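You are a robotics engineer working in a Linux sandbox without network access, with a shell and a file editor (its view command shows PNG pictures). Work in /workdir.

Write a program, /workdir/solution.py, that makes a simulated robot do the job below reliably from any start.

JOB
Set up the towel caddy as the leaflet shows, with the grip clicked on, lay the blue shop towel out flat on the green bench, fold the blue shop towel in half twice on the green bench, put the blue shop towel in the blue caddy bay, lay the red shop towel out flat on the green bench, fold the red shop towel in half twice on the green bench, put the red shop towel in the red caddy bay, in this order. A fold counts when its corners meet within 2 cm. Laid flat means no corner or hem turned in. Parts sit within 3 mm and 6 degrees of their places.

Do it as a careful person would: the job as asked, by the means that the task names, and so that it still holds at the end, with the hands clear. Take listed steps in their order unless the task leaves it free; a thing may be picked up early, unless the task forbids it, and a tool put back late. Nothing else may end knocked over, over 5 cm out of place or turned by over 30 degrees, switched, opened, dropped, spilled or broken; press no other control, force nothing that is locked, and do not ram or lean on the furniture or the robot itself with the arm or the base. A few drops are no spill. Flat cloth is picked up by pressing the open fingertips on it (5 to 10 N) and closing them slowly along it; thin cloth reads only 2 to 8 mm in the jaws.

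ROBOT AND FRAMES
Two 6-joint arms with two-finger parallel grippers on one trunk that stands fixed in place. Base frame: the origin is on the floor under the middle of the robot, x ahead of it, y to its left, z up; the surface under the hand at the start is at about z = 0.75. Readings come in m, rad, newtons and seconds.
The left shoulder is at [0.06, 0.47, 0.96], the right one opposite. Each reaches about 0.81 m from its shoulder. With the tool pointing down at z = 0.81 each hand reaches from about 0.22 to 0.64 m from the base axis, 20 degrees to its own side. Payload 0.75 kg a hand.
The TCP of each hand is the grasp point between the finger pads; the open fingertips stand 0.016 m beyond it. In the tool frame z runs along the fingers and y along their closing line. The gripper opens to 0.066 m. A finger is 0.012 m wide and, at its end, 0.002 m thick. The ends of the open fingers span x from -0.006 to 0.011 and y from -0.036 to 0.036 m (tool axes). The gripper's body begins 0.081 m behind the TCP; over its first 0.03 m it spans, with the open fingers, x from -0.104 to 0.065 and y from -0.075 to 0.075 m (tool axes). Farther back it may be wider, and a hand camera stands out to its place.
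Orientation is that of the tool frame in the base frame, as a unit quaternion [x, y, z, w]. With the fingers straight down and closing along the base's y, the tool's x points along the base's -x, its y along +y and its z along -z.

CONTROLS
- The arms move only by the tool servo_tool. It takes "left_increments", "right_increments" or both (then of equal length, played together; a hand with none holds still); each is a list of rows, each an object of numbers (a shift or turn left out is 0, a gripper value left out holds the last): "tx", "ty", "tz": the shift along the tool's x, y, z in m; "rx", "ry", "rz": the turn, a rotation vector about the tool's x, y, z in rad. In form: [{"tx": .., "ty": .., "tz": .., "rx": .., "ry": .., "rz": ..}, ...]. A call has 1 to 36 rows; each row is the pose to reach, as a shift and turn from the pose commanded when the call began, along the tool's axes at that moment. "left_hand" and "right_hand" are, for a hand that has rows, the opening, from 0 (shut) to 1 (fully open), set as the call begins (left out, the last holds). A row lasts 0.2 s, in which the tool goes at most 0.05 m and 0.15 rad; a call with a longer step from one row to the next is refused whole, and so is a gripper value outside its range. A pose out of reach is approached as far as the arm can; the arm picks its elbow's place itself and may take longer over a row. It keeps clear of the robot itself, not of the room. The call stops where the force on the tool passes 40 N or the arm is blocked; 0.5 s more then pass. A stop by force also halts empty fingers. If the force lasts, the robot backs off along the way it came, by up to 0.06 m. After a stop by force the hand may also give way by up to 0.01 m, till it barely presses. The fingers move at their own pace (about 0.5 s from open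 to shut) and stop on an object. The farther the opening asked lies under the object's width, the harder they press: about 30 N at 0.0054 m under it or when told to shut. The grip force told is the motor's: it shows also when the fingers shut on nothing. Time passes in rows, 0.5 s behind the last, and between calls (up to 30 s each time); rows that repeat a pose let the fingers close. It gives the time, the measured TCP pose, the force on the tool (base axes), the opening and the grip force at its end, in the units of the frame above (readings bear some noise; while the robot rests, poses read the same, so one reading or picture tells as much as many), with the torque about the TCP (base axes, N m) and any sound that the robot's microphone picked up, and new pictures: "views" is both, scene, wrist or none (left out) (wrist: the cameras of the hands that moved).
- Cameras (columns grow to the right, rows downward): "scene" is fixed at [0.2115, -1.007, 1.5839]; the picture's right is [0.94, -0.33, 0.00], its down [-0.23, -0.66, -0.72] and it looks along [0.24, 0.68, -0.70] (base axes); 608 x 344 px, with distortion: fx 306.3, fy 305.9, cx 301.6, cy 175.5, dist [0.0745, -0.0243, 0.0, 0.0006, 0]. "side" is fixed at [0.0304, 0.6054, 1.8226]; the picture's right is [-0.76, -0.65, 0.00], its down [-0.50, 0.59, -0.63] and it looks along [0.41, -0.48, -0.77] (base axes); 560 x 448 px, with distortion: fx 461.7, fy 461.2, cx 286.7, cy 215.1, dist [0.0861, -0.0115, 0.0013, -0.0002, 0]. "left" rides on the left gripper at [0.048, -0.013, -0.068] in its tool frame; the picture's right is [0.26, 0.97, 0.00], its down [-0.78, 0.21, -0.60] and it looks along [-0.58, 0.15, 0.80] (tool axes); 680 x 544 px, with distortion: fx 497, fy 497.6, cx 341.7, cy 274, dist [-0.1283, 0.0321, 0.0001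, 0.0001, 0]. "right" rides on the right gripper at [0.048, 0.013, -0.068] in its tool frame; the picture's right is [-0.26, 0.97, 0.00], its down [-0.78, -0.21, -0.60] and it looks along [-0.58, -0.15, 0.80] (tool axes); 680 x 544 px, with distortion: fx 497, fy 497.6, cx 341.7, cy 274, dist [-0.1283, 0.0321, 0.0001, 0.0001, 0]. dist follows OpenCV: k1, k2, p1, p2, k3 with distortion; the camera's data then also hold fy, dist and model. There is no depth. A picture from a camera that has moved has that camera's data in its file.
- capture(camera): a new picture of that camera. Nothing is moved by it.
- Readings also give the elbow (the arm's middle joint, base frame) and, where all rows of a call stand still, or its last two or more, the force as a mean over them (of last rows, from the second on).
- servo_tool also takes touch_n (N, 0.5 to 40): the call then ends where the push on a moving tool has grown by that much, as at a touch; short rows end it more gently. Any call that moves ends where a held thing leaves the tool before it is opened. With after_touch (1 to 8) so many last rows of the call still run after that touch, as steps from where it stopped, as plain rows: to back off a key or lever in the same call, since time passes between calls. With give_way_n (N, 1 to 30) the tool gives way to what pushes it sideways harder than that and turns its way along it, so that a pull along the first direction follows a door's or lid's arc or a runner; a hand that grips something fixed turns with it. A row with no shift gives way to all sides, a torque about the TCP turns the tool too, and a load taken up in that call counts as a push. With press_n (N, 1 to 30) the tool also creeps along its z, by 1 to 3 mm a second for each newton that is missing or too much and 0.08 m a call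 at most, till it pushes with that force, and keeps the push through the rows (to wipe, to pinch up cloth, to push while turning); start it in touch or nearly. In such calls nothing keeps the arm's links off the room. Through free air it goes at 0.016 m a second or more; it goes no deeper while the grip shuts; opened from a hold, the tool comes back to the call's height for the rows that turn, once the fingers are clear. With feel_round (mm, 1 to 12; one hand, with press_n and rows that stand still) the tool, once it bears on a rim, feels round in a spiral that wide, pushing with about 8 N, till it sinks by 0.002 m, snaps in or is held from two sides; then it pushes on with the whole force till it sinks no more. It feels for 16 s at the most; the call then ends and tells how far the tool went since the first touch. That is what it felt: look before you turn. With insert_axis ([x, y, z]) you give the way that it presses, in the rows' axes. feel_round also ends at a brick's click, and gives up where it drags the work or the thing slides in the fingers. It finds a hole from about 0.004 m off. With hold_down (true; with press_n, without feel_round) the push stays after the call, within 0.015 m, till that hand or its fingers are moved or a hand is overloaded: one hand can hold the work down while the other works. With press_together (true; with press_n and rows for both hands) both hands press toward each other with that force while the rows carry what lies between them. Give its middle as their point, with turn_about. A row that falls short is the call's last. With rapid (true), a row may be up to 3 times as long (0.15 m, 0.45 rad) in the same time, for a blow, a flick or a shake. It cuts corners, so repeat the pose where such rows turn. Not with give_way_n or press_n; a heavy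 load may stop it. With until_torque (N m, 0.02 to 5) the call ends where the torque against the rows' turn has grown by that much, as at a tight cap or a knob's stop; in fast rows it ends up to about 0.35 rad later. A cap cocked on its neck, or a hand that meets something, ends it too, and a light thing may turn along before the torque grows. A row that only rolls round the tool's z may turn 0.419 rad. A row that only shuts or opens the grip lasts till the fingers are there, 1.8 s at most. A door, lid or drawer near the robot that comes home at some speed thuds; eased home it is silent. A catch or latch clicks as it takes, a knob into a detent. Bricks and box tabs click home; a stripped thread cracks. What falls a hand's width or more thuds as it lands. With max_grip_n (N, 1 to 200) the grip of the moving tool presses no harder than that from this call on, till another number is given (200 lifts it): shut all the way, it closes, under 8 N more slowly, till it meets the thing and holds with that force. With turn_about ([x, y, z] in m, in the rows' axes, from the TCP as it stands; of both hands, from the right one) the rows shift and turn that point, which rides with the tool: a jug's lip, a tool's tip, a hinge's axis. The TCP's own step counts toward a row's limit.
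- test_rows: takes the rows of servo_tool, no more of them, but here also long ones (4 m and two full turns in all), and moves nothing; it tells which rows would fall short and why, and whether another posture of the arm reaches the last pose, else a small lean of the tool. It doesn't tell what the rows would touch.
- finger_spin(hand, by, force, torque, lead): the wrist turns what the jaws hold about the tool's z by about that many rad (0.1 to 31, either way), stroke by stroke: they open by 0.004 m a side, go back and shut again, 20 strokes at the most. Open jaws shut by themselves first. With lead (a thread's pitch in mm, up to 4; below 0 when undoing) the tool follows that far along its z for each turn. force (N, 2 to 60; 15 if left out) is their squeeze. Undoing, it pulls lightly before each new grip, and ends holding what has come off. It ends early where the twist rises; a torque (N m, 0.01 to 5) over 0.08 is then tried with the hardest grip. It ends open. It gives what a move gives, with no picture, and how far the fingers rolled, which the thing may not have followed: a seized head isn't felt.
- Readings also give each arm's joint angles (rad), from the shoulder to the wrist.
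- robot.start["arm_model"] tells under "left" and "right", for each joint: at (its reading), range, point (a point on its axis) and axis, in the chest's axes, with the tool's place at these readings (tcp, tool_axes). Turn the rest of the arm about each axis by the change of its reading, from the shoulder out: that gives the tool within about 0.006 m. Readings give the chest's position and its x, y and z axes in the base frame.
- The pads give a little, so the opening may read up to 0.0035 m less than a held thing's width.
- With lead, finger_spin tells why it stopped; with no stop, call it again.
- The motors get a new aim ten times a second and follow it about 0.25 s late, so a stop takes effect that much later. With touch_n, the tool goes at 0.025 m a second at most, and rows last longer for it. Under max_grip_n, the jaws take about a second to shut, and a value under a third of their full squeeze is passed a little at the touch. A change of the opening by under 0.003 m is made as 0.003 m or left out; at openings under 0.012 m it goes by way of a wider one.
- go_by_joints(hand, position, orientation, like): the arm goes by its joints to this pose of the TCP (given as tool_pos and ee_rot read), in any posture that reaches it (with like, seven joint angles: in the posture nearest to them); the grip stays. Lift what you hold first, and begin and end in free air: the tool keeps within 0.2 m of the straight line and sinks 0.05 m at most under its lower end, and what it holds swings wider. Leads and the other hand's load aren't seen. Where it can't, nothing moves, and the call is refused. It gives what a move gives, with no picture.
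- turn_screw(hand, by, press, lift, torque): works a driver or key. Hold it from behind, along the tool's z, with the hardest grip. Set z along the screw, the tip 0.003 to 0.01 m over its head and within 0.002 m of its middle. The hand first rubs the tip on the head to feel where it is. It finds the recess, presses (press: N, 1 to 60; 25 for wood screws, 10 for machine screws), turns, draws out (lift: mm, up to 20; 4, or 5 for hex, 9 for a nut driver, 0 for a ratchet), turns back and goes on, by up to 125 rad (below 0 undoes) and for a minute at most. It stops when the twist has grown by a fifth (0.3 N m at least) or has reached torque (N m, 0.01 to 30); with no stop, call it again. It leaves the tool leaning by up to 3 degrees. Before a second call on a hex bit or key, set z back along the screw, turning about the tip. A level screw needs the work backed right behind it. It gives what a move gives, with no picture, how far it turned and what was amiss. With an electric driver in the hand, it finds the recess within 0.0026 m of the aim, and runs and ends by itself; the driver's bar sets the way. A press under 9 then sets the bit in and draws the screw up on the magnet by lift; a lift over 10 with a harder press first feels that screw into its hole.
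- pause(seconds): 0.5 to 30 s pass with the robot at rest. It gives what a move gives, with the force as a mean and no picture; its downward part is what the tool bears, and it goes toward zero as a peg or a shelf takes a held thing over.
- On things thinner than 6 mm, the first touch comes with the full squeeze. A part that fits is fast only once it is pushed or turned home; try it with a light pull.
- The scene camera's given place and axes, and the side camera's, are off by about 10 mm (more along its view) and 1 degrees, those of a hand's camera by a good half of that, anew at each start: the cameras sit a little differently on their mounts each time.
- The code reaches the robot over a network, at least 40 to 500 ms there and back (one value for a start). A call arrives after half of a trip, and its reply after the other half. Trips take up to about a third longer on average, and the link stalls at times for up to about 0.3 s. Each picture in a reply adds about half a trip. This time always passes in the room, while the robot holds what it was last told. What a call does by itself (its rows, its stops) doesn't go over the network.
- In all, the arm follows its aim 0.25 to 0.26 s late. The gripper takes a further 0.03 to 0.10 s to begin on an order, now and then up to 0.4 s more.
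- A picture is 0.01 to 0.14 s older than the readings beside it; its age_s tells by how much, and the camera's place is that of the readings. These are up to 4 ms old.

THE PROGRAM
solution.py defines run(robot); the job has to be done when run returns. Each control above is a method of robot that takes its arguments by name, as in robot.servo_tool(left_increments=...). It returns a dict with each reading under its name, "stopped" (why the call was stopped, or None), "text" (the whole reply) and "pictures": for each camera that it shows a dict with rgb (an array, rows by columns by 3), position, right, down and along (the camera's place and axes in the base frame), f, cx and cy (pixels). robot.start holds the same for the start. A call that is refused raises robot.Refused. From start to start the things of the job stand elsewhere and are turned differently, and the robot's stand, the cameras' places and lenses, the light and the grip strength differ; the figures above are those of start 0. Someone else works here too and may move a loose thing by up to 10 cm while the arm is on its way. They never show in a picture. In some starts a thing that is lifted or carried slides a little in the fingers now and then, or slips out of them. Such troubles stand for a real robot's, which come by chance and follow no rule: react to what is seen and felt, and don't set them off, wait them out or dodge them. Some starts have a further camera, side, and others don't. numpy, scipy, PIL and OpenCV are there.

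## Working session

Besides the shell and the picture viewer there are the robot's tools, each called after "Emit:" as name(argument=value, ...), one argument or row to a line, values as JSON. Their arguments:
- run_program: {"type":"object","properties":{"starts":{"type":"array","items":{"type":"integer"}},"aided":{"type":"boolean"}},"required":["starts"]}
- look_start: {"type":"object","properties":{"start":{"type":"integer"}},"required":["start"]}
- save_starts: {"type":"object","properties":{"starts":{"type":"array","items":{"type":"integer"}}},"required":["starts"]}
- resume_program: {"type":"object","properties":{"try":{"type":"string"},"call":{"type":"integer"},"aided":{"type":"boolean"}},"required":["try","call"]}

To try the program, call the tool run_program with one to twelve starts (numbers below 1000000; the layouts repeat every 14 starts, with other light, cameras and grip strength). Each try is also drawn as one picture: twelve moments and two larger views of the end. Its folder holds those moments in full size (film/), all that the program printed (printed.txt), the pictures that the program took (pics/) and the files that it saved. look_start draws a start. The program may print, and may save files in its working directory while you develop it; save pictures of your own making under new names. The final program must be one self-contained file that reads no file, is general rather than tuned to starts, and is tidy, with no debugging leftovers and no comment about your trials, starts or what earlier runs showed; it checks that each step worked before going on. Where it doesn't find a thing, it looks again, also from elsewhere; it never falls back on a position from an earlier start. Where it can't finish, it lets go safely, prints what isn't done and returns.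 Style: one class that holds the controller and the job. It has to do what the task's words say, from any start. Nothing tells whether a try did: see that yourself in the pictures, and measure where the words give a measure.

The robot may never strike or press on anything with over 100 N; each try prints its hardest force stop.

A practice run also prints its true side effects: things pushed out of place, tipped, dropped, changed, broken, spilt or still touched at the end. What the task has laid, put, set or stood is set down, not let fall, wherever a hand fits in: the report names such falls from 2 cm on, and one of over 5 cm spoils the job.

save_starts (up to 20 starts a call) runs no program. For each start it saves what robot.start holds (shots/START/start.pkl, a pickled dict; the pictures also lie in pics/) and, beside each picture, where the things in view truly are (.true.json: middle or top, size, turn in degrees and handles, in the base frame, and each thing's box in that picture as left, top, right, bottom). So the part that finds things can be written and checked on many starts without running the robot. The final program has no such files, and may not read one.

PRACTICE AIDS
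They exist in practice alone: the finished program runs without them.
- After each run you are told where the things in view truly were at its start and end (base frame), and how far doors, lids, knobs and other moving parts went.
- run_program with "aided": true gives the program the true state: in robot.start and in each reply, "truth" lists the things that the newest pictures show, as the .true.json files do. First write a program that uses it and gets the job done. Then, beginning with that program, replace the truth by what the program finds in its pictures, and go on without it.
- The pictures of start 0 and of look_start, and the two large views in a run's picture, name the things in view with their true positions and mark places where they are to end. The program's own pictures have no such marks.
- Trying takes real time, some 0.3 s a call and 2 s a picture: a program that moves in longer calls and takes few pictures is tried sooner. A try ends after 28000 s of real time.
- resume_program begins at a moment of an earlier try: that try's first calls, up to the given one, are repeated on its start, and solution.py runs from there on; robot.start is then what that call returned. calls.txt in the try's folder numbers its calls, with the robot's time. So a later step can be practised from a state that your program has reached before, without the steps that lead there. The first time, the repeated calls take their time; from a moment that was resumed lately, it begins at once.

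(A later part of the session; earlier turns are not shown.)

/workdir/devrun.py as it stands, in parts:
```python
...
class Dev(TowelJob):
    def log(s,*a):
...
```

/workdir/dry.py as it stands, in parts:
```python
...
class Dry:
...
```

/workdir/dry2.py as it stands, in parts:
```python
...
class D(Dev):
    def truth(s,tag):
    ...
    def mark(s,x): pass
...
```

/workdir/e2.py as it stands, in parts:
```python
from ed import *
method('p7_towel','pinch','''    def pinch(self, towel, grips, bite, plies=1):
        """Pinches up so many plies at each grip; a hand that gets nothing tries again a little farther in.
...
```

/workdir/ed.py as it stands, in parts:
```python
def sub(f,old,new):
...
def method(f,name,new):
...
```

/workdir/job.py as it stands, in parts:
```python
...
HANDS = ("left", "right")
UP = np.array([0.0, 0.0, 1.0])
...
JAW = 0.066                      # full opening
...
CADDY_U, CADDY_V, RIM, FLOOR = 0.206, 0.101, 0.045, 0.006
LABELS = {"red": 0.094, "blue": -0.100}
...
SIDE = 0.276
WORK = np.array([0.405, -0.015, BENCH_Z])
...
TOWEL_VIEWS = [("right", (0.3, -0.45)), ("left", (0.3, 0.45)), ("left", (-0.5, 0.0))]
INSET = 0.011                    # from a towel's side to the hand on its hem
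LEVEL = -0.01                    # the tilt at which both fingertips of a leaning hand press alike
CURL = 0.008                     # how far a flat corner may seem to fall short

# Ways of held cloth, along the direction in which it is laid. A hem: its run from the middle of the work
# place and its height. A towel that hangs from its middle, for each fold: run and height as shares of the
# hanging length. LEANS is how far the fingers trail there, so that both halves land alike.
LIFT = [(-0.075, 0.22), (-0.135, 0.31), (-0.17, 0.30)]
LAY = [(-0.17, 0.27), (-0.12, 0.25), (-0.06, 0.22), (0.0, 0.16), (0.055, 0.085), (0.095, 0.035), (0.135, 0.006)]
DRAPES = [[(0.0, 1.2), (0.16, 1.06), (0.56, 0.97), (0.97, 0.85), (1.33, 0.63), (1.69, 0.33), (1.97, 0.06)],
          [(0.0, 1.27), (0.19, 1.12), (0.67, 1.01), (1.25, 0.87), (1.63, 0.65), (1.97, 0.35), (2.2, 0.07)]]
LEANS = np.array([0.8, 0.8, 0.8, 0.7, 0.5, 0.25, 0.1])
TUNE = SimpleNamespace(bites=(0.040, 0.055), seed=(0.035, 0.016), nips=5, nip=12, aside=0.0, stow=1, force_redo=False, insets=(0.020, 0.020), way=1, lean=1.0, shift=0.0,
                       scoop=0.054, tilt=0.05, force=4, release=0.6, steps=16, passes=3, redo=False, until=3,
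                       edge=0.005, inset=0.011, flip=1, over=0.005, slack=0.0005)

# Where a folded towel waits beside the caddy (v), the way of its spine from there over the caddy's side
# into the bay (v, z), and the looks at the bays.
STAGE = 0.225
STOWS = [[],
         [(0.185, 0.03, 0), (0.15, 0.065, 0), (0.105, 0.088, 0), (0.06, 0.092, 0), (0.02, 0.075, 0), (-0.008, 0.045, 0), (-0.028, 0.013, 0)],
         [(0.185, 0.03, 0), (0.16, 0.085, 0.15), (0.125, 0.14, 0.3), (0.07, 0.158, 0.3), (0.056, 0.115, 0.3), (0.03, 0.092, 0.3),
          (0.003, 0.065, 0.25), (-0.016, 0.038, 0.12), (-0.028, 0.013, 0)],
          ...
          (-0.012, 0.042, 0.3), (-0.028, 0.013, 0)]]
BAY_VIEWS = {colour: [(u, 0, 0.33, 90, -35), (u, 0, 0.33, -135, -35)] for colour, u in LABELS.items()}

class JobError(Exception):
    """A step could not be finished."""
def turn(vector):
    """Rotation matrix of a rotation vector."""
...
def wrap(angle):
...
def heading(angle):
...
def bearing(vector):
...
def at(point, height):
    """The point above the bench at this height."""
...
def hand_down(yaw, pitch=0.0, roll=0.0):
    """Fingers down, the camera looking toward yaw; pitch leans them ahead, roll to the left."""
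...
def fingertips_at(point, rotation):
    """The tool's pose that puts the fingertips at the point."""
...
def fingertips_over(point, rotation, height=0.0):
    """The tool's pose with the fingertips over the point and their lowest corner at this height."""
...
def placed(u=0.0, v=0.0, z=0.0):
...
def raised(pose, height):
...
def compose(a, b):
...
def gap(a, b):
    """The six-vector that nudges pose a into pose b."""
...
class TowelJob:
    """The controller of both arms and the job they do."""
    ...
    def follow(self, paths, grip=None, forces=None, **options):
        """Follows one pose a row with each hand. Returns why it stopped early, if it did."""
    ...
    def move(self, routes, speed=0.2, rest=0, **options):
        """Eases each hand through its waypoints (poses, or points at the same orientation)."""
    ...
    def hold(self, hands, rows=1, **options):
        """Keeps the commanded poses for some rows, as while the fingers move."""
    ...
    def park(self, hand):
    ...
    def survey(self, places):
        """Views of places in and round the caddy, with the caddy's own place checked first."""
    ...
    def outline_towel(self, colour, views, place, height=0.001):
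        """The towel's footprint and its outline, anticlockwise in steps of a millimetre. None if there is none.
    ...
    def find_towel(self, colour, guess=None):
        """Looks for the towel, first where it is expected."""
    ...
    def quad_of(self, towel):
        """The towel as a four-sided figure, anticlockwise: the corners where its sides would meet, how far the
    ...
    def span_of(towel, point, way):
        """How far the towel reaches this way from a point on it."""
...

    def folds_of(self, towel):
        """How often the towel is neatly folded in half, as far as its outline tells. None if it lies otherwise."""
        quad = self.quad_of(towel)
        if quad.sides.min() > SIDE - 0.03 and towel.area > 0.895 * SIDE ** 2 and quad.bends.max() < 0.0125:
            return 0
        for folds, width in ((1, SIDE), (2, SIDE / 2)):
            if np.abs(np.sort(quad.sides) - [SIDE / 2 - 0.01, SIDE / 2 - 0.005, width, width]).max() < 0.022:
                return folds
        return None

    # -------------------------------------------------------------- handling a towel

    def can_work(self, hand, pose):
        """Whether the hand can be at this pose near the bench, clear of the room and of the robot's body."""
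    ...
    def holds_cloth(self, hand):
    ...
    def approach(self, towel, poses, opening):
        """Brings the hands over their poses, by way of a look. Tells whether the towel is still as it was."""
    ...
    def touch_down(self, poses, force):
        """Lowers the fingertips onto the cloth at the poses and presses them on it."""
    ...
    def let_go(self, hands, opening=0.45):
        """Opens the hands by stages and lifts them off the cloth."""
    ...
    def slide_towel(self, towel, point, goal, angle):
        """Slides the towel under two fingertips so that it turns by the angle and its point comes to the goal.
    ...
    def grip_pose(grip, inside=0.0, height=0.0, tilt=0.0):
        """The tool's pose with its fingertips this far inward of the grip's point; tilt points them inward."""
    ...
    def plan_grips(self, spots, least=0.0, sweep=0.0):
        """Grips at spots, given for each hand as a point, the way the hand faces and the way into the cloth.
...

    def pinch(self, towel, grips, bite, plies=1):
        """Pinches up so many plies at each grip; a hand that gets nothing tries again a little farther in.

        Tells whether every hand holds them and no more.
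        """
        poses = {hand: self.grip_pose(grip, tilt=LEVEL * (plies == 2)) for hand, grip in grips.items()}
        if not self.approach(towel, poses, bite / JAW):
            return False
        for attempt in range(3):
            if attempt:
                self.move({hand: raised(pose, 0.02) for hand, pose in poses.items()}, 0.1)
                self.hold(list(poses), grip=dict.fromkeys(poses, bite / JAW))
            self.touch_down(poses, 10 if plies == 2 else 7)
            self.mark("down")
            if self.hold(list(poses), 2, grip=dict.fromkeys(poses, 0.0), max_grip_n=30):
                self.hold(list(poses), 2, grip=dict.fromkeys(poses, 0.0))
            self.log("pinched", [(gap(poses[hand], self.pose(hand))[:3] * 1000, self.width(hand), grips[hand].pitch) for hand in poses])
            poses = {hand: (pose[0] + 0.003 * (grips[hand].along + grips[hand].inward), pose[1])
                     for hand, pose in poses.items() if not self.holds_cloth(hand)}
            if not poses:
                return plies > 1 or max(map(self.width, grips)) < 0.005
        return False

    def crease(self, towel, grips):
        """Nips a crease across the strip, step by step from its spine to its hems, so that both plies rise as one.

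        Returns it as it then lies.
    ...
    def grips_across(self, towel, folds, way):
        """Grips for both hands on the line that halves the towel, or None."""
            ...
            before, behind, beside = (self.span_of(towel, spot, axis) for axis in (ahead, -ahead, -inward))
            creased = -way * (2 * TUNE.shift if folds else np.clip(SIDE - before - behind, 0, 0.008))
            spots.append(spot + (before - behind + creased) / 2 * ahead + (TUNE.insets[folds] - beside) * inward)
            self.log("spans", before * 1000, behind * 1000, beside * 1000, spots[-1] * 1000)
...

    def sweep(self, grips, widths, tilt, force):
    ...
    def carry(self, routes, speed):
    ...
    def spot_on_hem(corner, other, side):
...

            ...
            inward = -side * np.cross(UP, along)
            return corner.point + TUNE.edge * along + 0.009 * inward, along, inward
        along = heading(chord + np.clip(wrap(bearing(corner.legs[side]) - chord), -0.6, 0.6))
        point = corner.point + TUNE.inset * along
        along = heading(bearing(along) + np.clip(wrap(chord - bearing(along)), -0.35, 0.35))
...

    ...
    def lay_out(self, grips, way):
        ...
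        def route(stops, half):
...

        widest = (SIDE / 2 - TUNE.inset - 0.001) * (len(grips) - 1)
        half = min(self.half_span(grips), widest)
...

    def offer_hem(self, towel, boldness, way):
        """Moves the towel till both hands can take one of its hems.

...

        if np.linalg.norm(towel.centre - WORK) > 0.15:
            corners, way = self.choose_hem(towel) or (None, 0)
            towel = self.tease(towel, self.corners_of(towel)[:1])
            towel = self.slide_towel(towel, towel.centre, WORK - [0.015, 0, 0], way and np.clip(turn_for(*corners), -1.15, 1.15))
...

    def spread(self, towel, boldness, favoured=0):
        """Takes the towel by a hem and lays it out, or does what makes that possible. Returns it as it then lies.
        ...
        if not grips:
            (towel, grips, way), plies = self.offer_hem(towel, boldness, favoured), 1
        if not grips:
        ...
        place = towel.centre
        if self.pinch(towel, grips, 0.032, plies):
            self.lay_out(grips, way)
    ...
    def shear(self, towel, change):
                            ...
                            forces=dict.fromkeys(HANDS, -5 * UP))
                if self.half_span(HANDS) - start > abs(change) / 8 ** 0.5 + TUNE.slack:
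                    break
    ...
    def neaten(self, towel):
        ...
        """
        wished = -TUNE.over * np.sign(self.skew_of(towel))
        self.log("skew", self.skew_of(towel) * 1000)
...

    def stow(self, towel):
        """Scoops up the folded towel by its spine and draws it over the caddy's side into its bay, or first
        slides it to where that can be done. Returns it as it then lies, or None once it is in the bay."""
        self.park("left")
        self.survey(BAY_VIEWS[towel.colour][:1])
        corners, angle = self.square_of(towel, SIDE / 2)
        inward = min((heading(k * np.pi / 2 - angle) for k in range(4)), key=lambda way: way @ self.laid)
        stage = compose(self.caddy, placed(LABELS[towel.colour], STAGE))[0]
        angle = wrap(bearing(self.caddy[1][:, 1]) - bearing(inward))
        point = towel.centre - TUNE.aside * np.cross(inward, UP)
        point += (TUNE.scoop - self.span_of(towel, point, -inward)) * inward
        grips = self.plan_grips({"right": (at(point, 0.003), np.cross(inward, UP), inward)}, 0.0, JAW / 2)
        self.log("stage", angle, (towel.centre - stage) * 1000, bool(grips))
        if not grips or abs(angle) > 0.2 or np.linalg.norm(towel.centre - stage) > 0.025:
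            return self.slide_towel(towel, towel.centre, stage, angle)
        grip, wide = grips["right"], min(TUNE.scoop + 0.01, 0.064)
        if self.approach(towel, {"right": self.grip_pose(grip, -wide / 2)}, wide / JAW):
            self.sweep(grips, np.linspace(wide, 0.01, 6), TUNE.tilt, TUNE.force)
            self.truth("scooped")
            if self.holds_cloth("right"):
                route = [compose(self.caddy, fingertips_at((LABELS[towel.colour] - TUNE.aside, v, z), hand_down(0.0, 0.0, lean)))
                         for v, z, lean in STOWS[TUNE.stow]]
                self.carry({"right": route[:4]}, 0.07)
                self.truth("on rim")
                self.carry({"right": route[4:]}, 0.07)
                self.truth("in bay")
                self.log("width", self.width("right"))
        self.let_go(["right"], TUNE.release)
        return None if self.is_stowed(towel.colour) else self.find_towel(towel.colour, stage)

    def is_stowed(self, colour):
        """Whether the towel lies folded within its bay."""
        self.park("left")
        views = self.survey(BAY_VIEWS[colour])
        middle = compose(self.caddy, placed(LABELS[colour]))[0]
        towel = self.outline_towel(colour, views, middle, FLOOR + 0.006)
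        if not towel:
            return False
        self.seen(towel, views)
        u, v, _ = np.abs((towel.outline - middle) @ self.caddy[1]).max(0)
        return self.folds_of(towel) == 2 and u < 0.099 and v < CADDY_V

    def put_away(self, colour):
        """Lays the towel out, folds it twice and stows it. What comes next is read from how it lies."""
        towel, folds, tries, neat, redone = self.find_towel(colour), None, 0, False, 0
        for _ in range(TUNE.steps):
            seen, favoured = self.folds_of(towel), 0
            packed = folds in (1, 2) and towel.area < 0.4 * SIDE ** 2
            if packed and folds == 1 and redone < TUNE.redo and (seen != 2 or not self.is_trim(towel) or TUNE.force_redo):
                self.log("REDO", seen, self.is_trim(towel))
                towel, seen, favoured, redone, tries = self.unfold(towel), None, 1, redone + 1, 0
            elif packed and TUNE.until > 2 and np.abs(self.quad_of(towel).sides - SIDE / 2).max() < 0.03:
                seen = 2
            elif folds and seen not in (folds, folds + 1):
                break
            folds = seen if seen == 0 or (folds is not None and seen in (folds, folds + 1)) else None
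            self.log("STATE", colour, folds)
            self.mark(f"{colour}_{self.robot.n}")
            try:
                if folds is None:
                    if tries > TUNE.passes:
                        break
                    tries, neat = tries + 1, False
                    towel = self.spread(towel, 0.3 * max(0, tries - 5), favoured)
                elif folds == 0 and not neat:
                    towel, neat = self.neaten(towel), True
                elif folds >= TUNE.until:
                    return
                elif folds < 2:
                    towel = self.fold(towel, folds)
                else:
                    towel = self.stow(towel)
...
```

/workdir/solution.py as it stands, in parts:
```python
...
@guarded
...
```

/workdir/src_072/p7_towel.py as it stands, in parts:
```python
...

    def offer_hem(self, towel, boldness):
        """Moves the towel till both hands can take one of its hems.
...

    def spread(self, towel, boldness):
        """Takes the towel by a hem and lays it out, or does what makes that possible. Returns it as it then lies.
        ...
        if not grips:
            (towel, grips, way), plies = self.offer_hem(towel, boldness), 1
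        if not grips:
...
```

```bash
cd /workdir && cp -r src src_077 && cat > e78.py <<'E'
from ed import *
sub('p0_head','''INSET = 0.011                    # from a towel's side to the hand on its hem
LEVEL = -0.01                    # the tilt at which both fingertips of a leaning hand press alike
CURL = 0.008                     # how far a flat corner may seem to fall short
''','''HEM_INSET = 0.011                # from a towel's side to the hand on its hem
FOLD_INSET = 0.020               # from a towel's side to the hand that folds it
LEVEL = 0.005                    # the tilt at which both fingertips of a leaning hand press alike
CURL = 0.008                     # how far a flat corner may seem to fall short
BITES = (0.032, 0.040, 0.055)    # the openings that pinch up a hem, a flat towel's middle and a strip's middle
NIP = (0.036, 0.017)             # the openings between which a ridge is nipped into a strip
SCOOP = 0.054                    # how much of a folded towel is gathered to carry it
MOST_SPREADS, MOST_STEPS = 5, 24
''')
s=open('src/p0_head.py').read(); a=s.index('# Ways of held cloth'); b=s.index('BAY_VIEWS =')
s=s[:a]+'''# Ways of held cloth, along the direction in which it is laid. A hem: its run from the middle of the work
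# place and its height. A towel that hangs from its middle, for each fold: the same, and how far the
# fingers trail there, so that both halves land alike.
LIFT = [(-0.075, 0.22), (-0.135, 0.31), (-0.17, 0.30)]
LAY = [(-0.17, 0.27), (-0.12, 0.25), (-0.06, 0.22), (0.0, 0.16), (0.055, 0.085), (0.095, 0.035), (0.135, 0.006)]
DRAPES = [[(-0.115, 0.149, 0.8), (-0.095, 0.131, 0.8), (-0.046, 0.120, 0.8), (0.005, 0.105, 0.7), (0.050, 0.078, 0.5),
           (0.095, 0.041, 0.25), (0.129, 0.007, 0.1)],
          [(-0.115, 0.140, 0.8), (-0.094, 0.123, 0.8), (-0.041, 0.111, 0.8), (0.022, 0.096, 0.7), (0.064, 0.072, 0.5),
           (0.102, 0.038, 0.25), (0.127, 0.008, 0.1)],
          [(-0.160, 0.140, 0.8), (-0.139, 0.123, 0.8), (-0.086, 0.111, 0.8), (-0.030, 0.096, 0.8), (0.015, 0.072, 0.8),
           (0.055, 0.046, 0.8), (0.064, 0.028, 0.55), (0.070, 0.008, 0.2)]]
TUNE = SimpleNamespace(way=1, shift=0.0, nip=9, aside=0.016, until=3)

# Where a folded towel waits beside the caddy (v), the way of the hand that carries it over the caddy's side
# into the bay (v, z), and the looks at the bays.
STAGE = 0.225
STOW = [(0.185, 0.03), (0.15, 0.065), (0.105, 0.088), (0.06, 0.092), (0.02, 0.075), (-0.008, 0.045), (-0.028, 0.013)]
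'''+s[b:]
open('src/p0_head.py','w').write(s)
P='p7_towel'
method(P,'pinch','''
    def pinch(self, towel, grips, bite, plies=1):
        """Pinches up so many plies at each grip; a hand that gets nothing tries again a little farther in.

        Tells whether every hand holds them and no more.
        """
        poses = {hand: self.grip_pose(grip, tilt=LEVEL * (plies == 2)) for hand, grip in grips.items()}
        if not self.approach(towel, poses, (NIP[0] if plies == 2 else bite) / JAW):
            return False
        if plies == 2:
            self.crease(poses)
        for attempt in range(3):
            if attempt:
                self.move({hand: raised(pose, 0.02) for hand, pose in poses.items()}, 0.1)
            if attempt or plies == 2:
                self.hold(list(poses), grip=dict.fromkeys(poses, bite / JAW))
            self.touch_down(poses, 9 if plies == 2 else 7)
            if self.hold(list(poses), 2, grip=dict.fromkeys(poses, 0.0), max_grip_n=30):
                self.hold(list(poses), 2, grip=dict.fromkeys(poses, 0.0))
            self.log("pinched", [(gap(poses[hand], self.pose(hand))[:3] * 1000, self.width(hand), grips[hand].pitch) for hand in poses])
            poses = {hand: (pose[0] + 0.003 * (grips[hand].along + grips[hand].inward), pose[1])
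                     for hand, pose in poses.items() if not self.holds_cloth(hand)}
            if not poses:
                return plies > 1 or max(map(self.width, grips)) < 0.005
        return False
''')
method(P,'crease','''
    def crease(self, poses):
        """Nips a ridge into the strip under both hands, so that its two plies rise as one in the pinch that follows."""
        self.touch_down(poses, TUNE.nip)
        self.hold(HANDS, 2, grip=dict.fromkeys(HANDS, NIP[1] / JAW), max_grip_n=30)
        self.mark("seed")
        self.follow({hand: [raised(pose, z) for z in (0, 0, 0.002, 0.008, 0.016, 0.02)] for hand, pose in poses.items()})
''')
sub(P,'creased = -way * (2 * TUNE.shift if folds else np.clip(SIDE - before - behind, 0, 0.008))','creased = 2 * TUNE.shift if folds else -way * np.clip(SIDE - before - behind, 0, 0.008)')
sub(P,'TUNE.insets[folds]','FOLD_INSET')
sub(P,'TUNE.edge','0.005'); sub(P,'corner.point + TUNE.inset * along','corner.point + HEM_INSET * along'); sub(P,'SIDE / 2 - TUNE.inset','SIDE / 2 - HEM_INSET')
sub(P,'TUNE.slack','0.0005'); sub(P,'-TUNE.over','-0.005')
sub(P,'def offer_hem(self, towel, boldness, way):','def offer_hem(self, towel, boldness):')
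sub(P,'''        if np.linalg.norm(towel.centre - WORK) > 0.15:
            corners, way''','''        way = 0
        if np.linalg.norm(towel.centre - WORK) > 0.15:
            corners, way''')
sub(P,'def spread(self, towel, boldness, favoured=0):','def spread(self, towel, boldness):')
sub(P,'self.offer_hem(towel, boldness, favoured)','self.offer_hem(towel, boldness)')
sub(P,'self.pinch(towel, grips, 0.032, plies)','self.pinch(towel, grips, BITES[0], plies)')
method(P,'fold','''
    def drape(self, grips, stops, way):
        """The poses in which both hands lay down the cloth that they hold at these grips, along the stops."""
        middle = (grips["left"].point + grips["right"].point) / 2
        square = turn((-np.pi / 2 - bearing(grips["left"].along)) * UP)
        routes = {hand: [] for hand in grips}
        for run, height, most in stops:
            for lean in np.r_[most:0:-0.1, 0]:
                poses = {hand: fingertips_over(WORK + [way * run - 0.01, 0, 0] + square @ (grip.point - middle),
                                               turn([0, way * lean, 0]) @ square @ self.grip_pose(grip)[1], height)
                         for hand, grip in grips.items()}
                if all(self.can_work(hand, pose) for hand, pose in poses.items()):
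                    break
            self.log("lean", lean)
            for hand, pose in poses.items():
                routes[hand].append(pose)
        return routes

    def fold(self, towel, folds):
        """Folds the towel in half, or first slides it to where that can be done. Returns it as it then lies.

        Both hands pinch up its middle, so that the halves hang side by side, and draw them down onto the bench.
        """
        angle, way = self.square_of(towel, SIDE / (folds + 1))[1], TUNE.way if folds else -np.sign(self.laid[0])
        if folds and self.laid @ heading(-angle) < 0:
            return self.slide_towel(towel, towel.centre, WORK, wrap(angle + np.pi))
        grips = self.grips_across(towel, folds, way)
        if not grips or abs(angle) > 0.4:
            return self.slide_towel(towel, towel.centre, WORK, angle)
        stops, place = DRAPES[folds and folds + (way < 0)], towel.centre
        routes = self.drape(grips, stops, way)
        if self.pinch(towel, grips, BITES[folds + 1], folds + 1):
            self.truth("pinched")
            self.carry({hand: [self.grip_pose(grip, 0, 0.06), self.grip_pose(grip, 0, stops[0][1])]
                        for hand, grip in grips.items()}, 0.12)
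            self.hold(HANDS, 2)
            self.truth("plumb")
            self.carry({hand: route[:1] for hand, route in routes.items()}, 0.12)
            self.hold(HANDS, 2)
            self.truth("hanging")
            self.carry({hand: route[1:] for hand, route in routes.items()}, 0.12)
            self.log("widths", [self.width(hand) for hand in HANDS])
            self.laid = way * heading(0.0 if folds else -np.pi / 2)
            place = WORK + [way * (stops[-1][0] - SIDE / 4), 0, 0]
        self.let_go(HANDS, 0.25)
        return self.find_towel(towel.colour, place)
''')
method(P,'is_trim','')
method(P,'unfold','')
method(P,'stow','''
    def stow(self, towel):
        """Scoops up the folded towel by its spine and draws it over the caddy's side into its bay, or first
        slides it to where that can be done. Returns it as it then lies, or None once it is in the bay."""
        self.park("left")
        self.survey(BAY_VIEWS[towel.colour][:1])
        angle = self.square_of(towel, SIDE / 2)[1]
        inward = min((heading(k * np.pi / 2 - angle) for k in range(4)), key=lambda way: way @ self.laid)
        stage = compose(self.caddy, placed(LABELS[towel.colour], STAGE))[0]
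        angle = wrap(bearing(self.caddy[1][:, 1]) - bearing(inward))
        point = towel.centre - TUNE.way * TUNE.aside * np.cross(inward, UP)
        point += (SCOOP - self.span_of(towel, point, -inward)) * inward
        grips = self.plan_grips({"right": (at(point, 0.003), np.cross(inward, UP), inward)}, 0.0, JAW / 2)
        self.log("stage", angle, (towel.centre - stage) * 1000, bool(grips))
        if not grips or abs(angle) > 0.2 or np.linalg.norm(towel.centre - stage) > 0.025:
            return self.slide_towel(towel, towel.centre, stage, angle)
        wide = SCOOP + 0.01
        if self.approach(towel, {"right": self.grip_pose(grips["right"], -wide / 2)}, wide / JAW):
            self.sweep(grips, np.linspace(wide, 0.01, 6), 0.05, 4)
            self.truth("scooped")
            if self.holds_cloth("right"):
                u = LABELS[towel.colour] - TUNE.way * TUNE.aside / 2
                self.carry({"right": [compose(self.caddy, fingertips_at((u, v, z), hand_down(0.0))) for v, z in STOW]}, 0.07)
                self.truth("in bay")
                self.log("width", self.width("right"))
        self.let_go(["right"], 0.6)
        return None if self.is_stowed(towel.colour) else self.find_towel(towel.colour, stage)
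''')
method(P,'is_stowed','''
    def is_stowed(self, colour):
        """Whether the towel lies within its bay."""
        self.park("left")
        views = self.survey(BAY_VIEWS[colour])
        middle = compose(self.caddy, placed(LABELS[colour]))[0]
        towel = self.outline_towel(colour, views, middle, FLOOR + 0.006)
        if not towel:
            return False
        self.seen(towel, views)
        u, v, _ = np.abs((towel.outline - middle) @ self.caddy[1]).max(0)
        self.log("bay", u * 1000, v * 1000)
        return max(u, v) < 0.11
''')
method(P,'put_away','''
    def put_away(self, colour):
        """Lays the towel out, folds it twice and stows it. What comes next is read from how it lies."""
        towel, folds, spreads, neat = self.find_towel(colour), None, 0, False
        for _ in range(MOST_STEPS):
            seen = self.folds_of(towel)
            folds = seen if seen == 0 or (folds is not None and seen in (folds, folds + 1)) else None
            self.log("STATE", colour, folds)
            self.mark(f"{colour}_{self.robot.n}")
            try:
                if folds is None:
                    if spreads == MOST_SPREADS or spreads > 50:
                        break
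                    towel, spreads, neat = self.spread(towel, 0.3 * max(0, spreads - 2)), spreads + 1, False
                elif folds == 0 and not neat:
                    towel, neat = self.neaten(towel), True
                elif folds < 2:
                    if folds: spreads = 99
                    towel = self.fold(towel, folds)
                else:
                    towel = self.stow(towel)
                    if not towel:
                        return
            except (JobError, self.robot.Refused) as trouble:
                self.log("TROUBLE", trouble)
                self.set_down()
                towel = self.find_towel(colour, towel.centre)
        raise JobError(f"the {colour} towel is not folded and stowed")
''')
method('p6_towel_vision','folds_of','''
    def folds_of(self, towel):
        """How often the towel is folded in half, as far as its outline tells. None if it lies otherwise."""
        quad = self.quad_of(towel)
        if quad.sides.min() > SIDE - 0.03 and towel.area > 0.895 * SIDE ** 2 and quad.bends.max() < 0.0125:
            return 0
        for folds, width in ((1, SIDE), (2, SIDE / 2)):
            if np.abs(np.sort(quad.sides) - [SIDE / 2 - 0.01, SIDE / 2 - 0.005, width, width]).max() < 0.032:
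                return folds
        return None
''')
E
PYTHONPATH=. python3 e78.py && python3 build.py && grep -n "TUNE" job.py | cut -c1-150 && python3 dry2.py "TUNE.way=-1" | grep -v "spans\|skew\|smooth" | tail -42; grep -h "STATE\|SEEN" runs/072_start161/log.txt | tail -4 | cut -c1-260;  grep -h "STATE\|SEEN" runs/072_start165/log.txt | tail -5 | cut -c1-260
```

```text
98:TUNE = SimpleNamespace(way=1, shift=0.0, nip=9, aside=0.016, until=3)
1408:        self.touch_down(poses, TUNE.nip)
1422:            creased = 2 * TUNE.shift if folds else -way * np.clip(SIDE - before - behind, 0, 0.008)
1697:        angle, way = self.square_of(towel, SIDE / (folds + 1))[1], TUNE.way if folds else -np.sign(self.laid[0])
1730:        point = towel.centre - TUNE.way * TUNE.aside * np.cross(inward, UP)
1741:                u = LABELS[towel.colour] - TUNE.way * TUNE.aside / 2
[103 132s] SEEN blue area 0.978 sides [271, 275, 271, 275] curl [1, 1, 1, 1] bend [0, 0, 0, 0] TRUE [[[320, 310, 1], [263, 245, 1], [245, 111, 1], [380, 222, 1]], 0.24, 0.808, 'maxd', 213]
[112 143s] sheared 5.0 4.5 6.2
[123 156s] SEEN blue area 0.978 sides [271, 275, 271, 275] curl [1, 1, 1, 1] bend [0, 0, 0, 0] TRUE [[[320, 310, 1], [263, 245, 1], [245, 111, 1], [380, 222, 1]], 0.24, 0.808, 'maxd', 213]
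[132 167s] sheared 5.0 4.5 6.2
[143 180s] SEEN blue area 0.978 sides [271, 275, 271, 275] curl [1, 1, 1, 1] bend [0, 0, 0, 0] TRUE [[[320, 310, 1], [263, 245, 1], [245, 111, 1], [380, 222, 1]], 0.24, 0.808, 'maxd', 213]
[143 180s] STATE blue 0
[143 180s] lean 0.8
[143 180s] lean 0.8
[143 180s] lean 0.8
[143 180s] lean 0.7
[143 180s] lean 0.5
[143 180s] lean 0.25
[143 180s] lean 0.1
[151 190s] pinched [[[-7.2, 5.2, -14.3], 0.002, 0.35], [[-7.3, -4.7, -13.5], 0.002, 0.35]]
[156 201s] widths [0.002, 0.002]
[175 226s] SEEN blue area 0.473 sides [131, 275, 131, 275] curl [1, 2, 1, 1] bend [1, 0, 0, 0] TRUE [[[320, 310, 1], [263, 245, 1], [245, 111, 1], [380, 222, 1]], 0.24, 0.808, 'maxd', 213]
[175 226s] STATE blue 1
[181 233s] slide right 13 90.0 0.0 -0.00201
[190 247s] SEEN blue area 0.472 sides [275, 131, 275, 131] curl [1, 2, 1, 1] bend [0, 1, 0, 0] TRUE [[[320, 310, 1], [263, 245, 1], [245, 111, 1], [380, 222, 1]], 0.24, 0.808, 'maxd', 213]
[190 247s] STATE blue 1
[190 247s] lean 0.6
[190 247s] lean 0.6
[190 247s] lean 0.5
[190 247s] lean 0.8
[190 247s] lean 0.8
[190 247s] lean 0.2
[190 247s] lean 0.15
[190 247s] lean 0.1
[203 264s] pinched [[[-2.8, 6.4, -17.8], 0.002, 0.55], [[-2.5, -6.0, -16.7], 0.002, 0.6]]
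[208 275s] widths [0.002, 0.002]
[219 290s] SEEN blue area 0.225 sides [131, 131, 131, 131] curl [1, 1, 1, 2] bend [0, 0, 0, 0] TRUE [[[320, 310, 1], [263, 245, 1], [245, 111, 1], [380, 222, 1]], 0.24, 0.808, 'maxd', 213]
[219 290s] STATE blue 2
[222 294s] stage 1.6 [133.5, 155.5, 0.0] True
[227 300s] slide right 13 94.0 0.0 -0.00167
[235 311s] SEEN blue area 0.224 sides [131, 130, 130, 131] curl [2, 1, 1, 2] bend [1, 1, 0, 0] TRUE [[[320, 310, 1], [263, 245, 1], [245, 111, 1], [380, 222, 1]], 0.24, 0.808, 'maxd', 213]
[235 311s] STATE blue 2
[237 313s] stage -0.0 [-0.00841, -0.0566, 0.0] True
[248 326s] swept [[[5.3, 6.6, 12.6], 0.002]]
[249 332s] width 0.002
[256 340s] SEEN blue area 0.244 sides [136, 137, 136, 136] curl [1, 2, 2, 2] bend [1, 0, 1, 1] TRUE [[[320, 310, 1], [263, 245, 1], [245, 111, 1], [380, 222, 1]], 0.24, 0.808, 'maxd', 213]
[256 340s] bay 68.9 69.2

[288 463s] STATE blue 0
[314 508s] SEEN blue area 0.498 sides [276, 139, 275, 138] curl [1, 2, 2, 1] bend [1, 1, 2, 1] TRUE [[[390, 126, 1], [384, -150, 1], [386, -151, 8], [387, 125, 4]], 0.5, 0.759, 'maxd', 277]
[314 508s] STATE blue 1
[329 535s] SEEN blue area 0.445 sides [241, 148, 279, 112] curl [-5, 2, 7, 7] bend [14, 1, 9, 3] TRUE [[[537, -27, 1], [273, -93, 1], [272, -94, 8], [535, -26, 3]], 0.46, 0.773, 'maxd', 273]
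[667 959s] SEEN red area 0.518 sides [281, 140, 276, 144] curl [4, 0, 0, 2] bend [1, 1, 1, 1] TRUE [[[385, 120, 1], [385, -155, 1], [386, -157, 13], [391, 117, 6]], 0.51, 0.763, 'maxd', 277]
[667 959s] STATE red 1
[682 984s] SEEN red area 0.508 sides [281, 140, 274, 140] curl [4, 2, 0, 2] bend [1, 1, 1, 1] TRUE [[[538, -80, 1], [265, -88, 1], [263, -89, 13], [535, -86, 6]], 0.5, 0.763, 'maxd', 275]
[682 984s] STATE red 1
[714 1028s] SEEN red area 0.458 sides [282, 143, 223, 141] curl [10, 10, -3, -3] bend [10, 0, 11, 1] TRUE [[[514, -105, 1], [295, -118, 1], [295, -119, 10], [507, -108, 6]], 0.46, 0.782, 'maxd', 220]
```

```bash
cd /workdir && grep -n -A14 "def clear_of_room" job.py; python3 dry2.py "TUNE.way=1" | grep lean | tail -7 | awk '{printf "%s ", $4}'; echo; cat > t53.py <<'E'
import sys; sys.path.insert(0,'/workdir')
src=open('/workdir/dry.py').read().split("shutil.rmtree")[0]; exec(src)
from devrun import *
os.chdir('/tmp'); R=Dry(); s=TowelJob(R); s.caddy=(at((.417,-.388),0),turn([0,0,.07]))
g=s.plan_grips({'left':(at((.405,.034),0),heading(-np.pi/2),heading(0)),'right':(at((.405,-.064),0),heading(np.pi/2),heading(0))},.35)
print({h:x.pitch for h,x in g.items()})
for way in (1,-1):
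  print('way',way,'x:',np.arange(.28,.58,.03).round(2))
  for H in (.14,.11,.09,.07,.055,.045,.03,.008):
    row=[]
    for x in np.arange(.28,.58,.03):
        best=-1
        for lean in np.arange(0,1.25,.1):
            if all(s.can_work(h,fingertips_over((x,p.point[1]),turn([0,way*lean,0])@s.grip_pose(p)[1],H)) for h,p in g.items()): best=lean
        row.append(round(best,1))
    print(H,row)
E
python3 t53.py
```

```text
546:    def clear_of_room(pose):
547-        """Whether the gripper's body and camera keep off the bench, the leaflet and the side table."""
548-        x, y, z = np.vstack([body_of(pose), fingertips_of(pose)]).T
549-        return not ((z[:8] < BENCH_Z + 0.012).any() or (x > 0.8).any() or (y < -0.63).any()
550-                    or ((x > 0.64 + 0.45 * (z - BENCH_Z)) & (y < -0.15) & (z < 1.04)).any())
551-
552-    @staticmethod
553-    def trace(view, camera, line, reach):
554-        """Seeks a model edge across its projection. Returns its points, their pixels and normals."""
555-        pixels = project(view, camera, line.points)
556-        tangent = unit(project(view, camera, line.points + 1e-3 * line.tangent) - pixels)
557-        normal = tangent[:, ::-1] * [-1, 1]
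558-        normal *= np.sign(((project(view, camera, line.points + 1e-3 * line.outward) - pixels)
559-                           * normal).sum(1))[:, None]
560-        steps = np.arange(-reach - 5, reach + 5.1, 0.5)
0.8 0.8 0.8 0.7 0.5 0.25 0.1 
{'left': 0.5499999999999999, 'right': 0.5499999999999999}
way 1 x: [0.28 0.31 0.34 0.37 0.4  0.43 0.46 0.49 0.52 0.55]
0.14 [1.2, 1.2, 1.2, 1.2, 0.9, 0.6, 0.4, 0.2, 0.1, -1]
0.11 [1.2, 1.2, 1.2, 1.2, 0.9, 0.7, 0.5, 0.3, 0.1, -1]
0.09 [1.2, 1.2, 1.2, 1.1, 0.9, 0.7, 0.5, 0.3, 0.1, -1]
0.07 [1.2, 1.2, 1.2, 1.0, 0.9, 0.7, 0.5, 0.3, 0.1, 0.0]
0.055 [1.0, 1.0, 1.0, 1.0, 0.8, 0.7, 0.5, 0.3, 0.1, 0.0]
0.045 [0.9, 0.9, 0.9, 0.9, 0.8, 0.6, 0.5, 0.3, 0.1, 0.0]
0.03 [0.7, 0.7, 0.7, 0.7, 0.7, 0.6, 0.5, 0.3, 0.1, 0.0]
0.008 [0.5, 0.5, 0.5, 0.5, 0.5, 0.5, 0.4, 0.3, 0.1, -1]
way -1 x: [0.28 0.31 0.34 0.37 0.4  0.43 0.46 0.49 0.52 0.55]
0.14 [0.2, 0.3, 0.4, 1.2, 1.2, 1.2, 1.2, 1.2, 1.2, 1.2]
0.11 [0.2, 0.3, 0.3, 1.2, 1.2, 1.2, 1.2, 1.2, 1.2, 1.2]
0.09 [0.2, 0.2, 0.2, 1.2, 1.2, 1.2, 1.2, 1.2, 1.2, 1.2]
0.07 [0.1, 0.2, 0.2, 1.2, 1.2, 1.2, 1.2, 1.2, 1.2, 1.2]
0.055 [0.1, 0.1, 0.2, 1.0, 1.0, 1.0, 1.0, 1.0, 1.0, 1.0]
0.045 [0.1, 0.1, 0.2, 0.9, 0.9, 0.9, 0.9, 0.9, 0.9, 0.5]
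0.03 [0.1, 0.1, 0.6, 0.7, 0.7, 0.3, 0.3, 0.4, 0.4, 0.5]
0.008 [0.0, 0.1, 0.1, 0.2, 0.2, 0.3, 0.3, 0.4, 0.4, 0.5]
```

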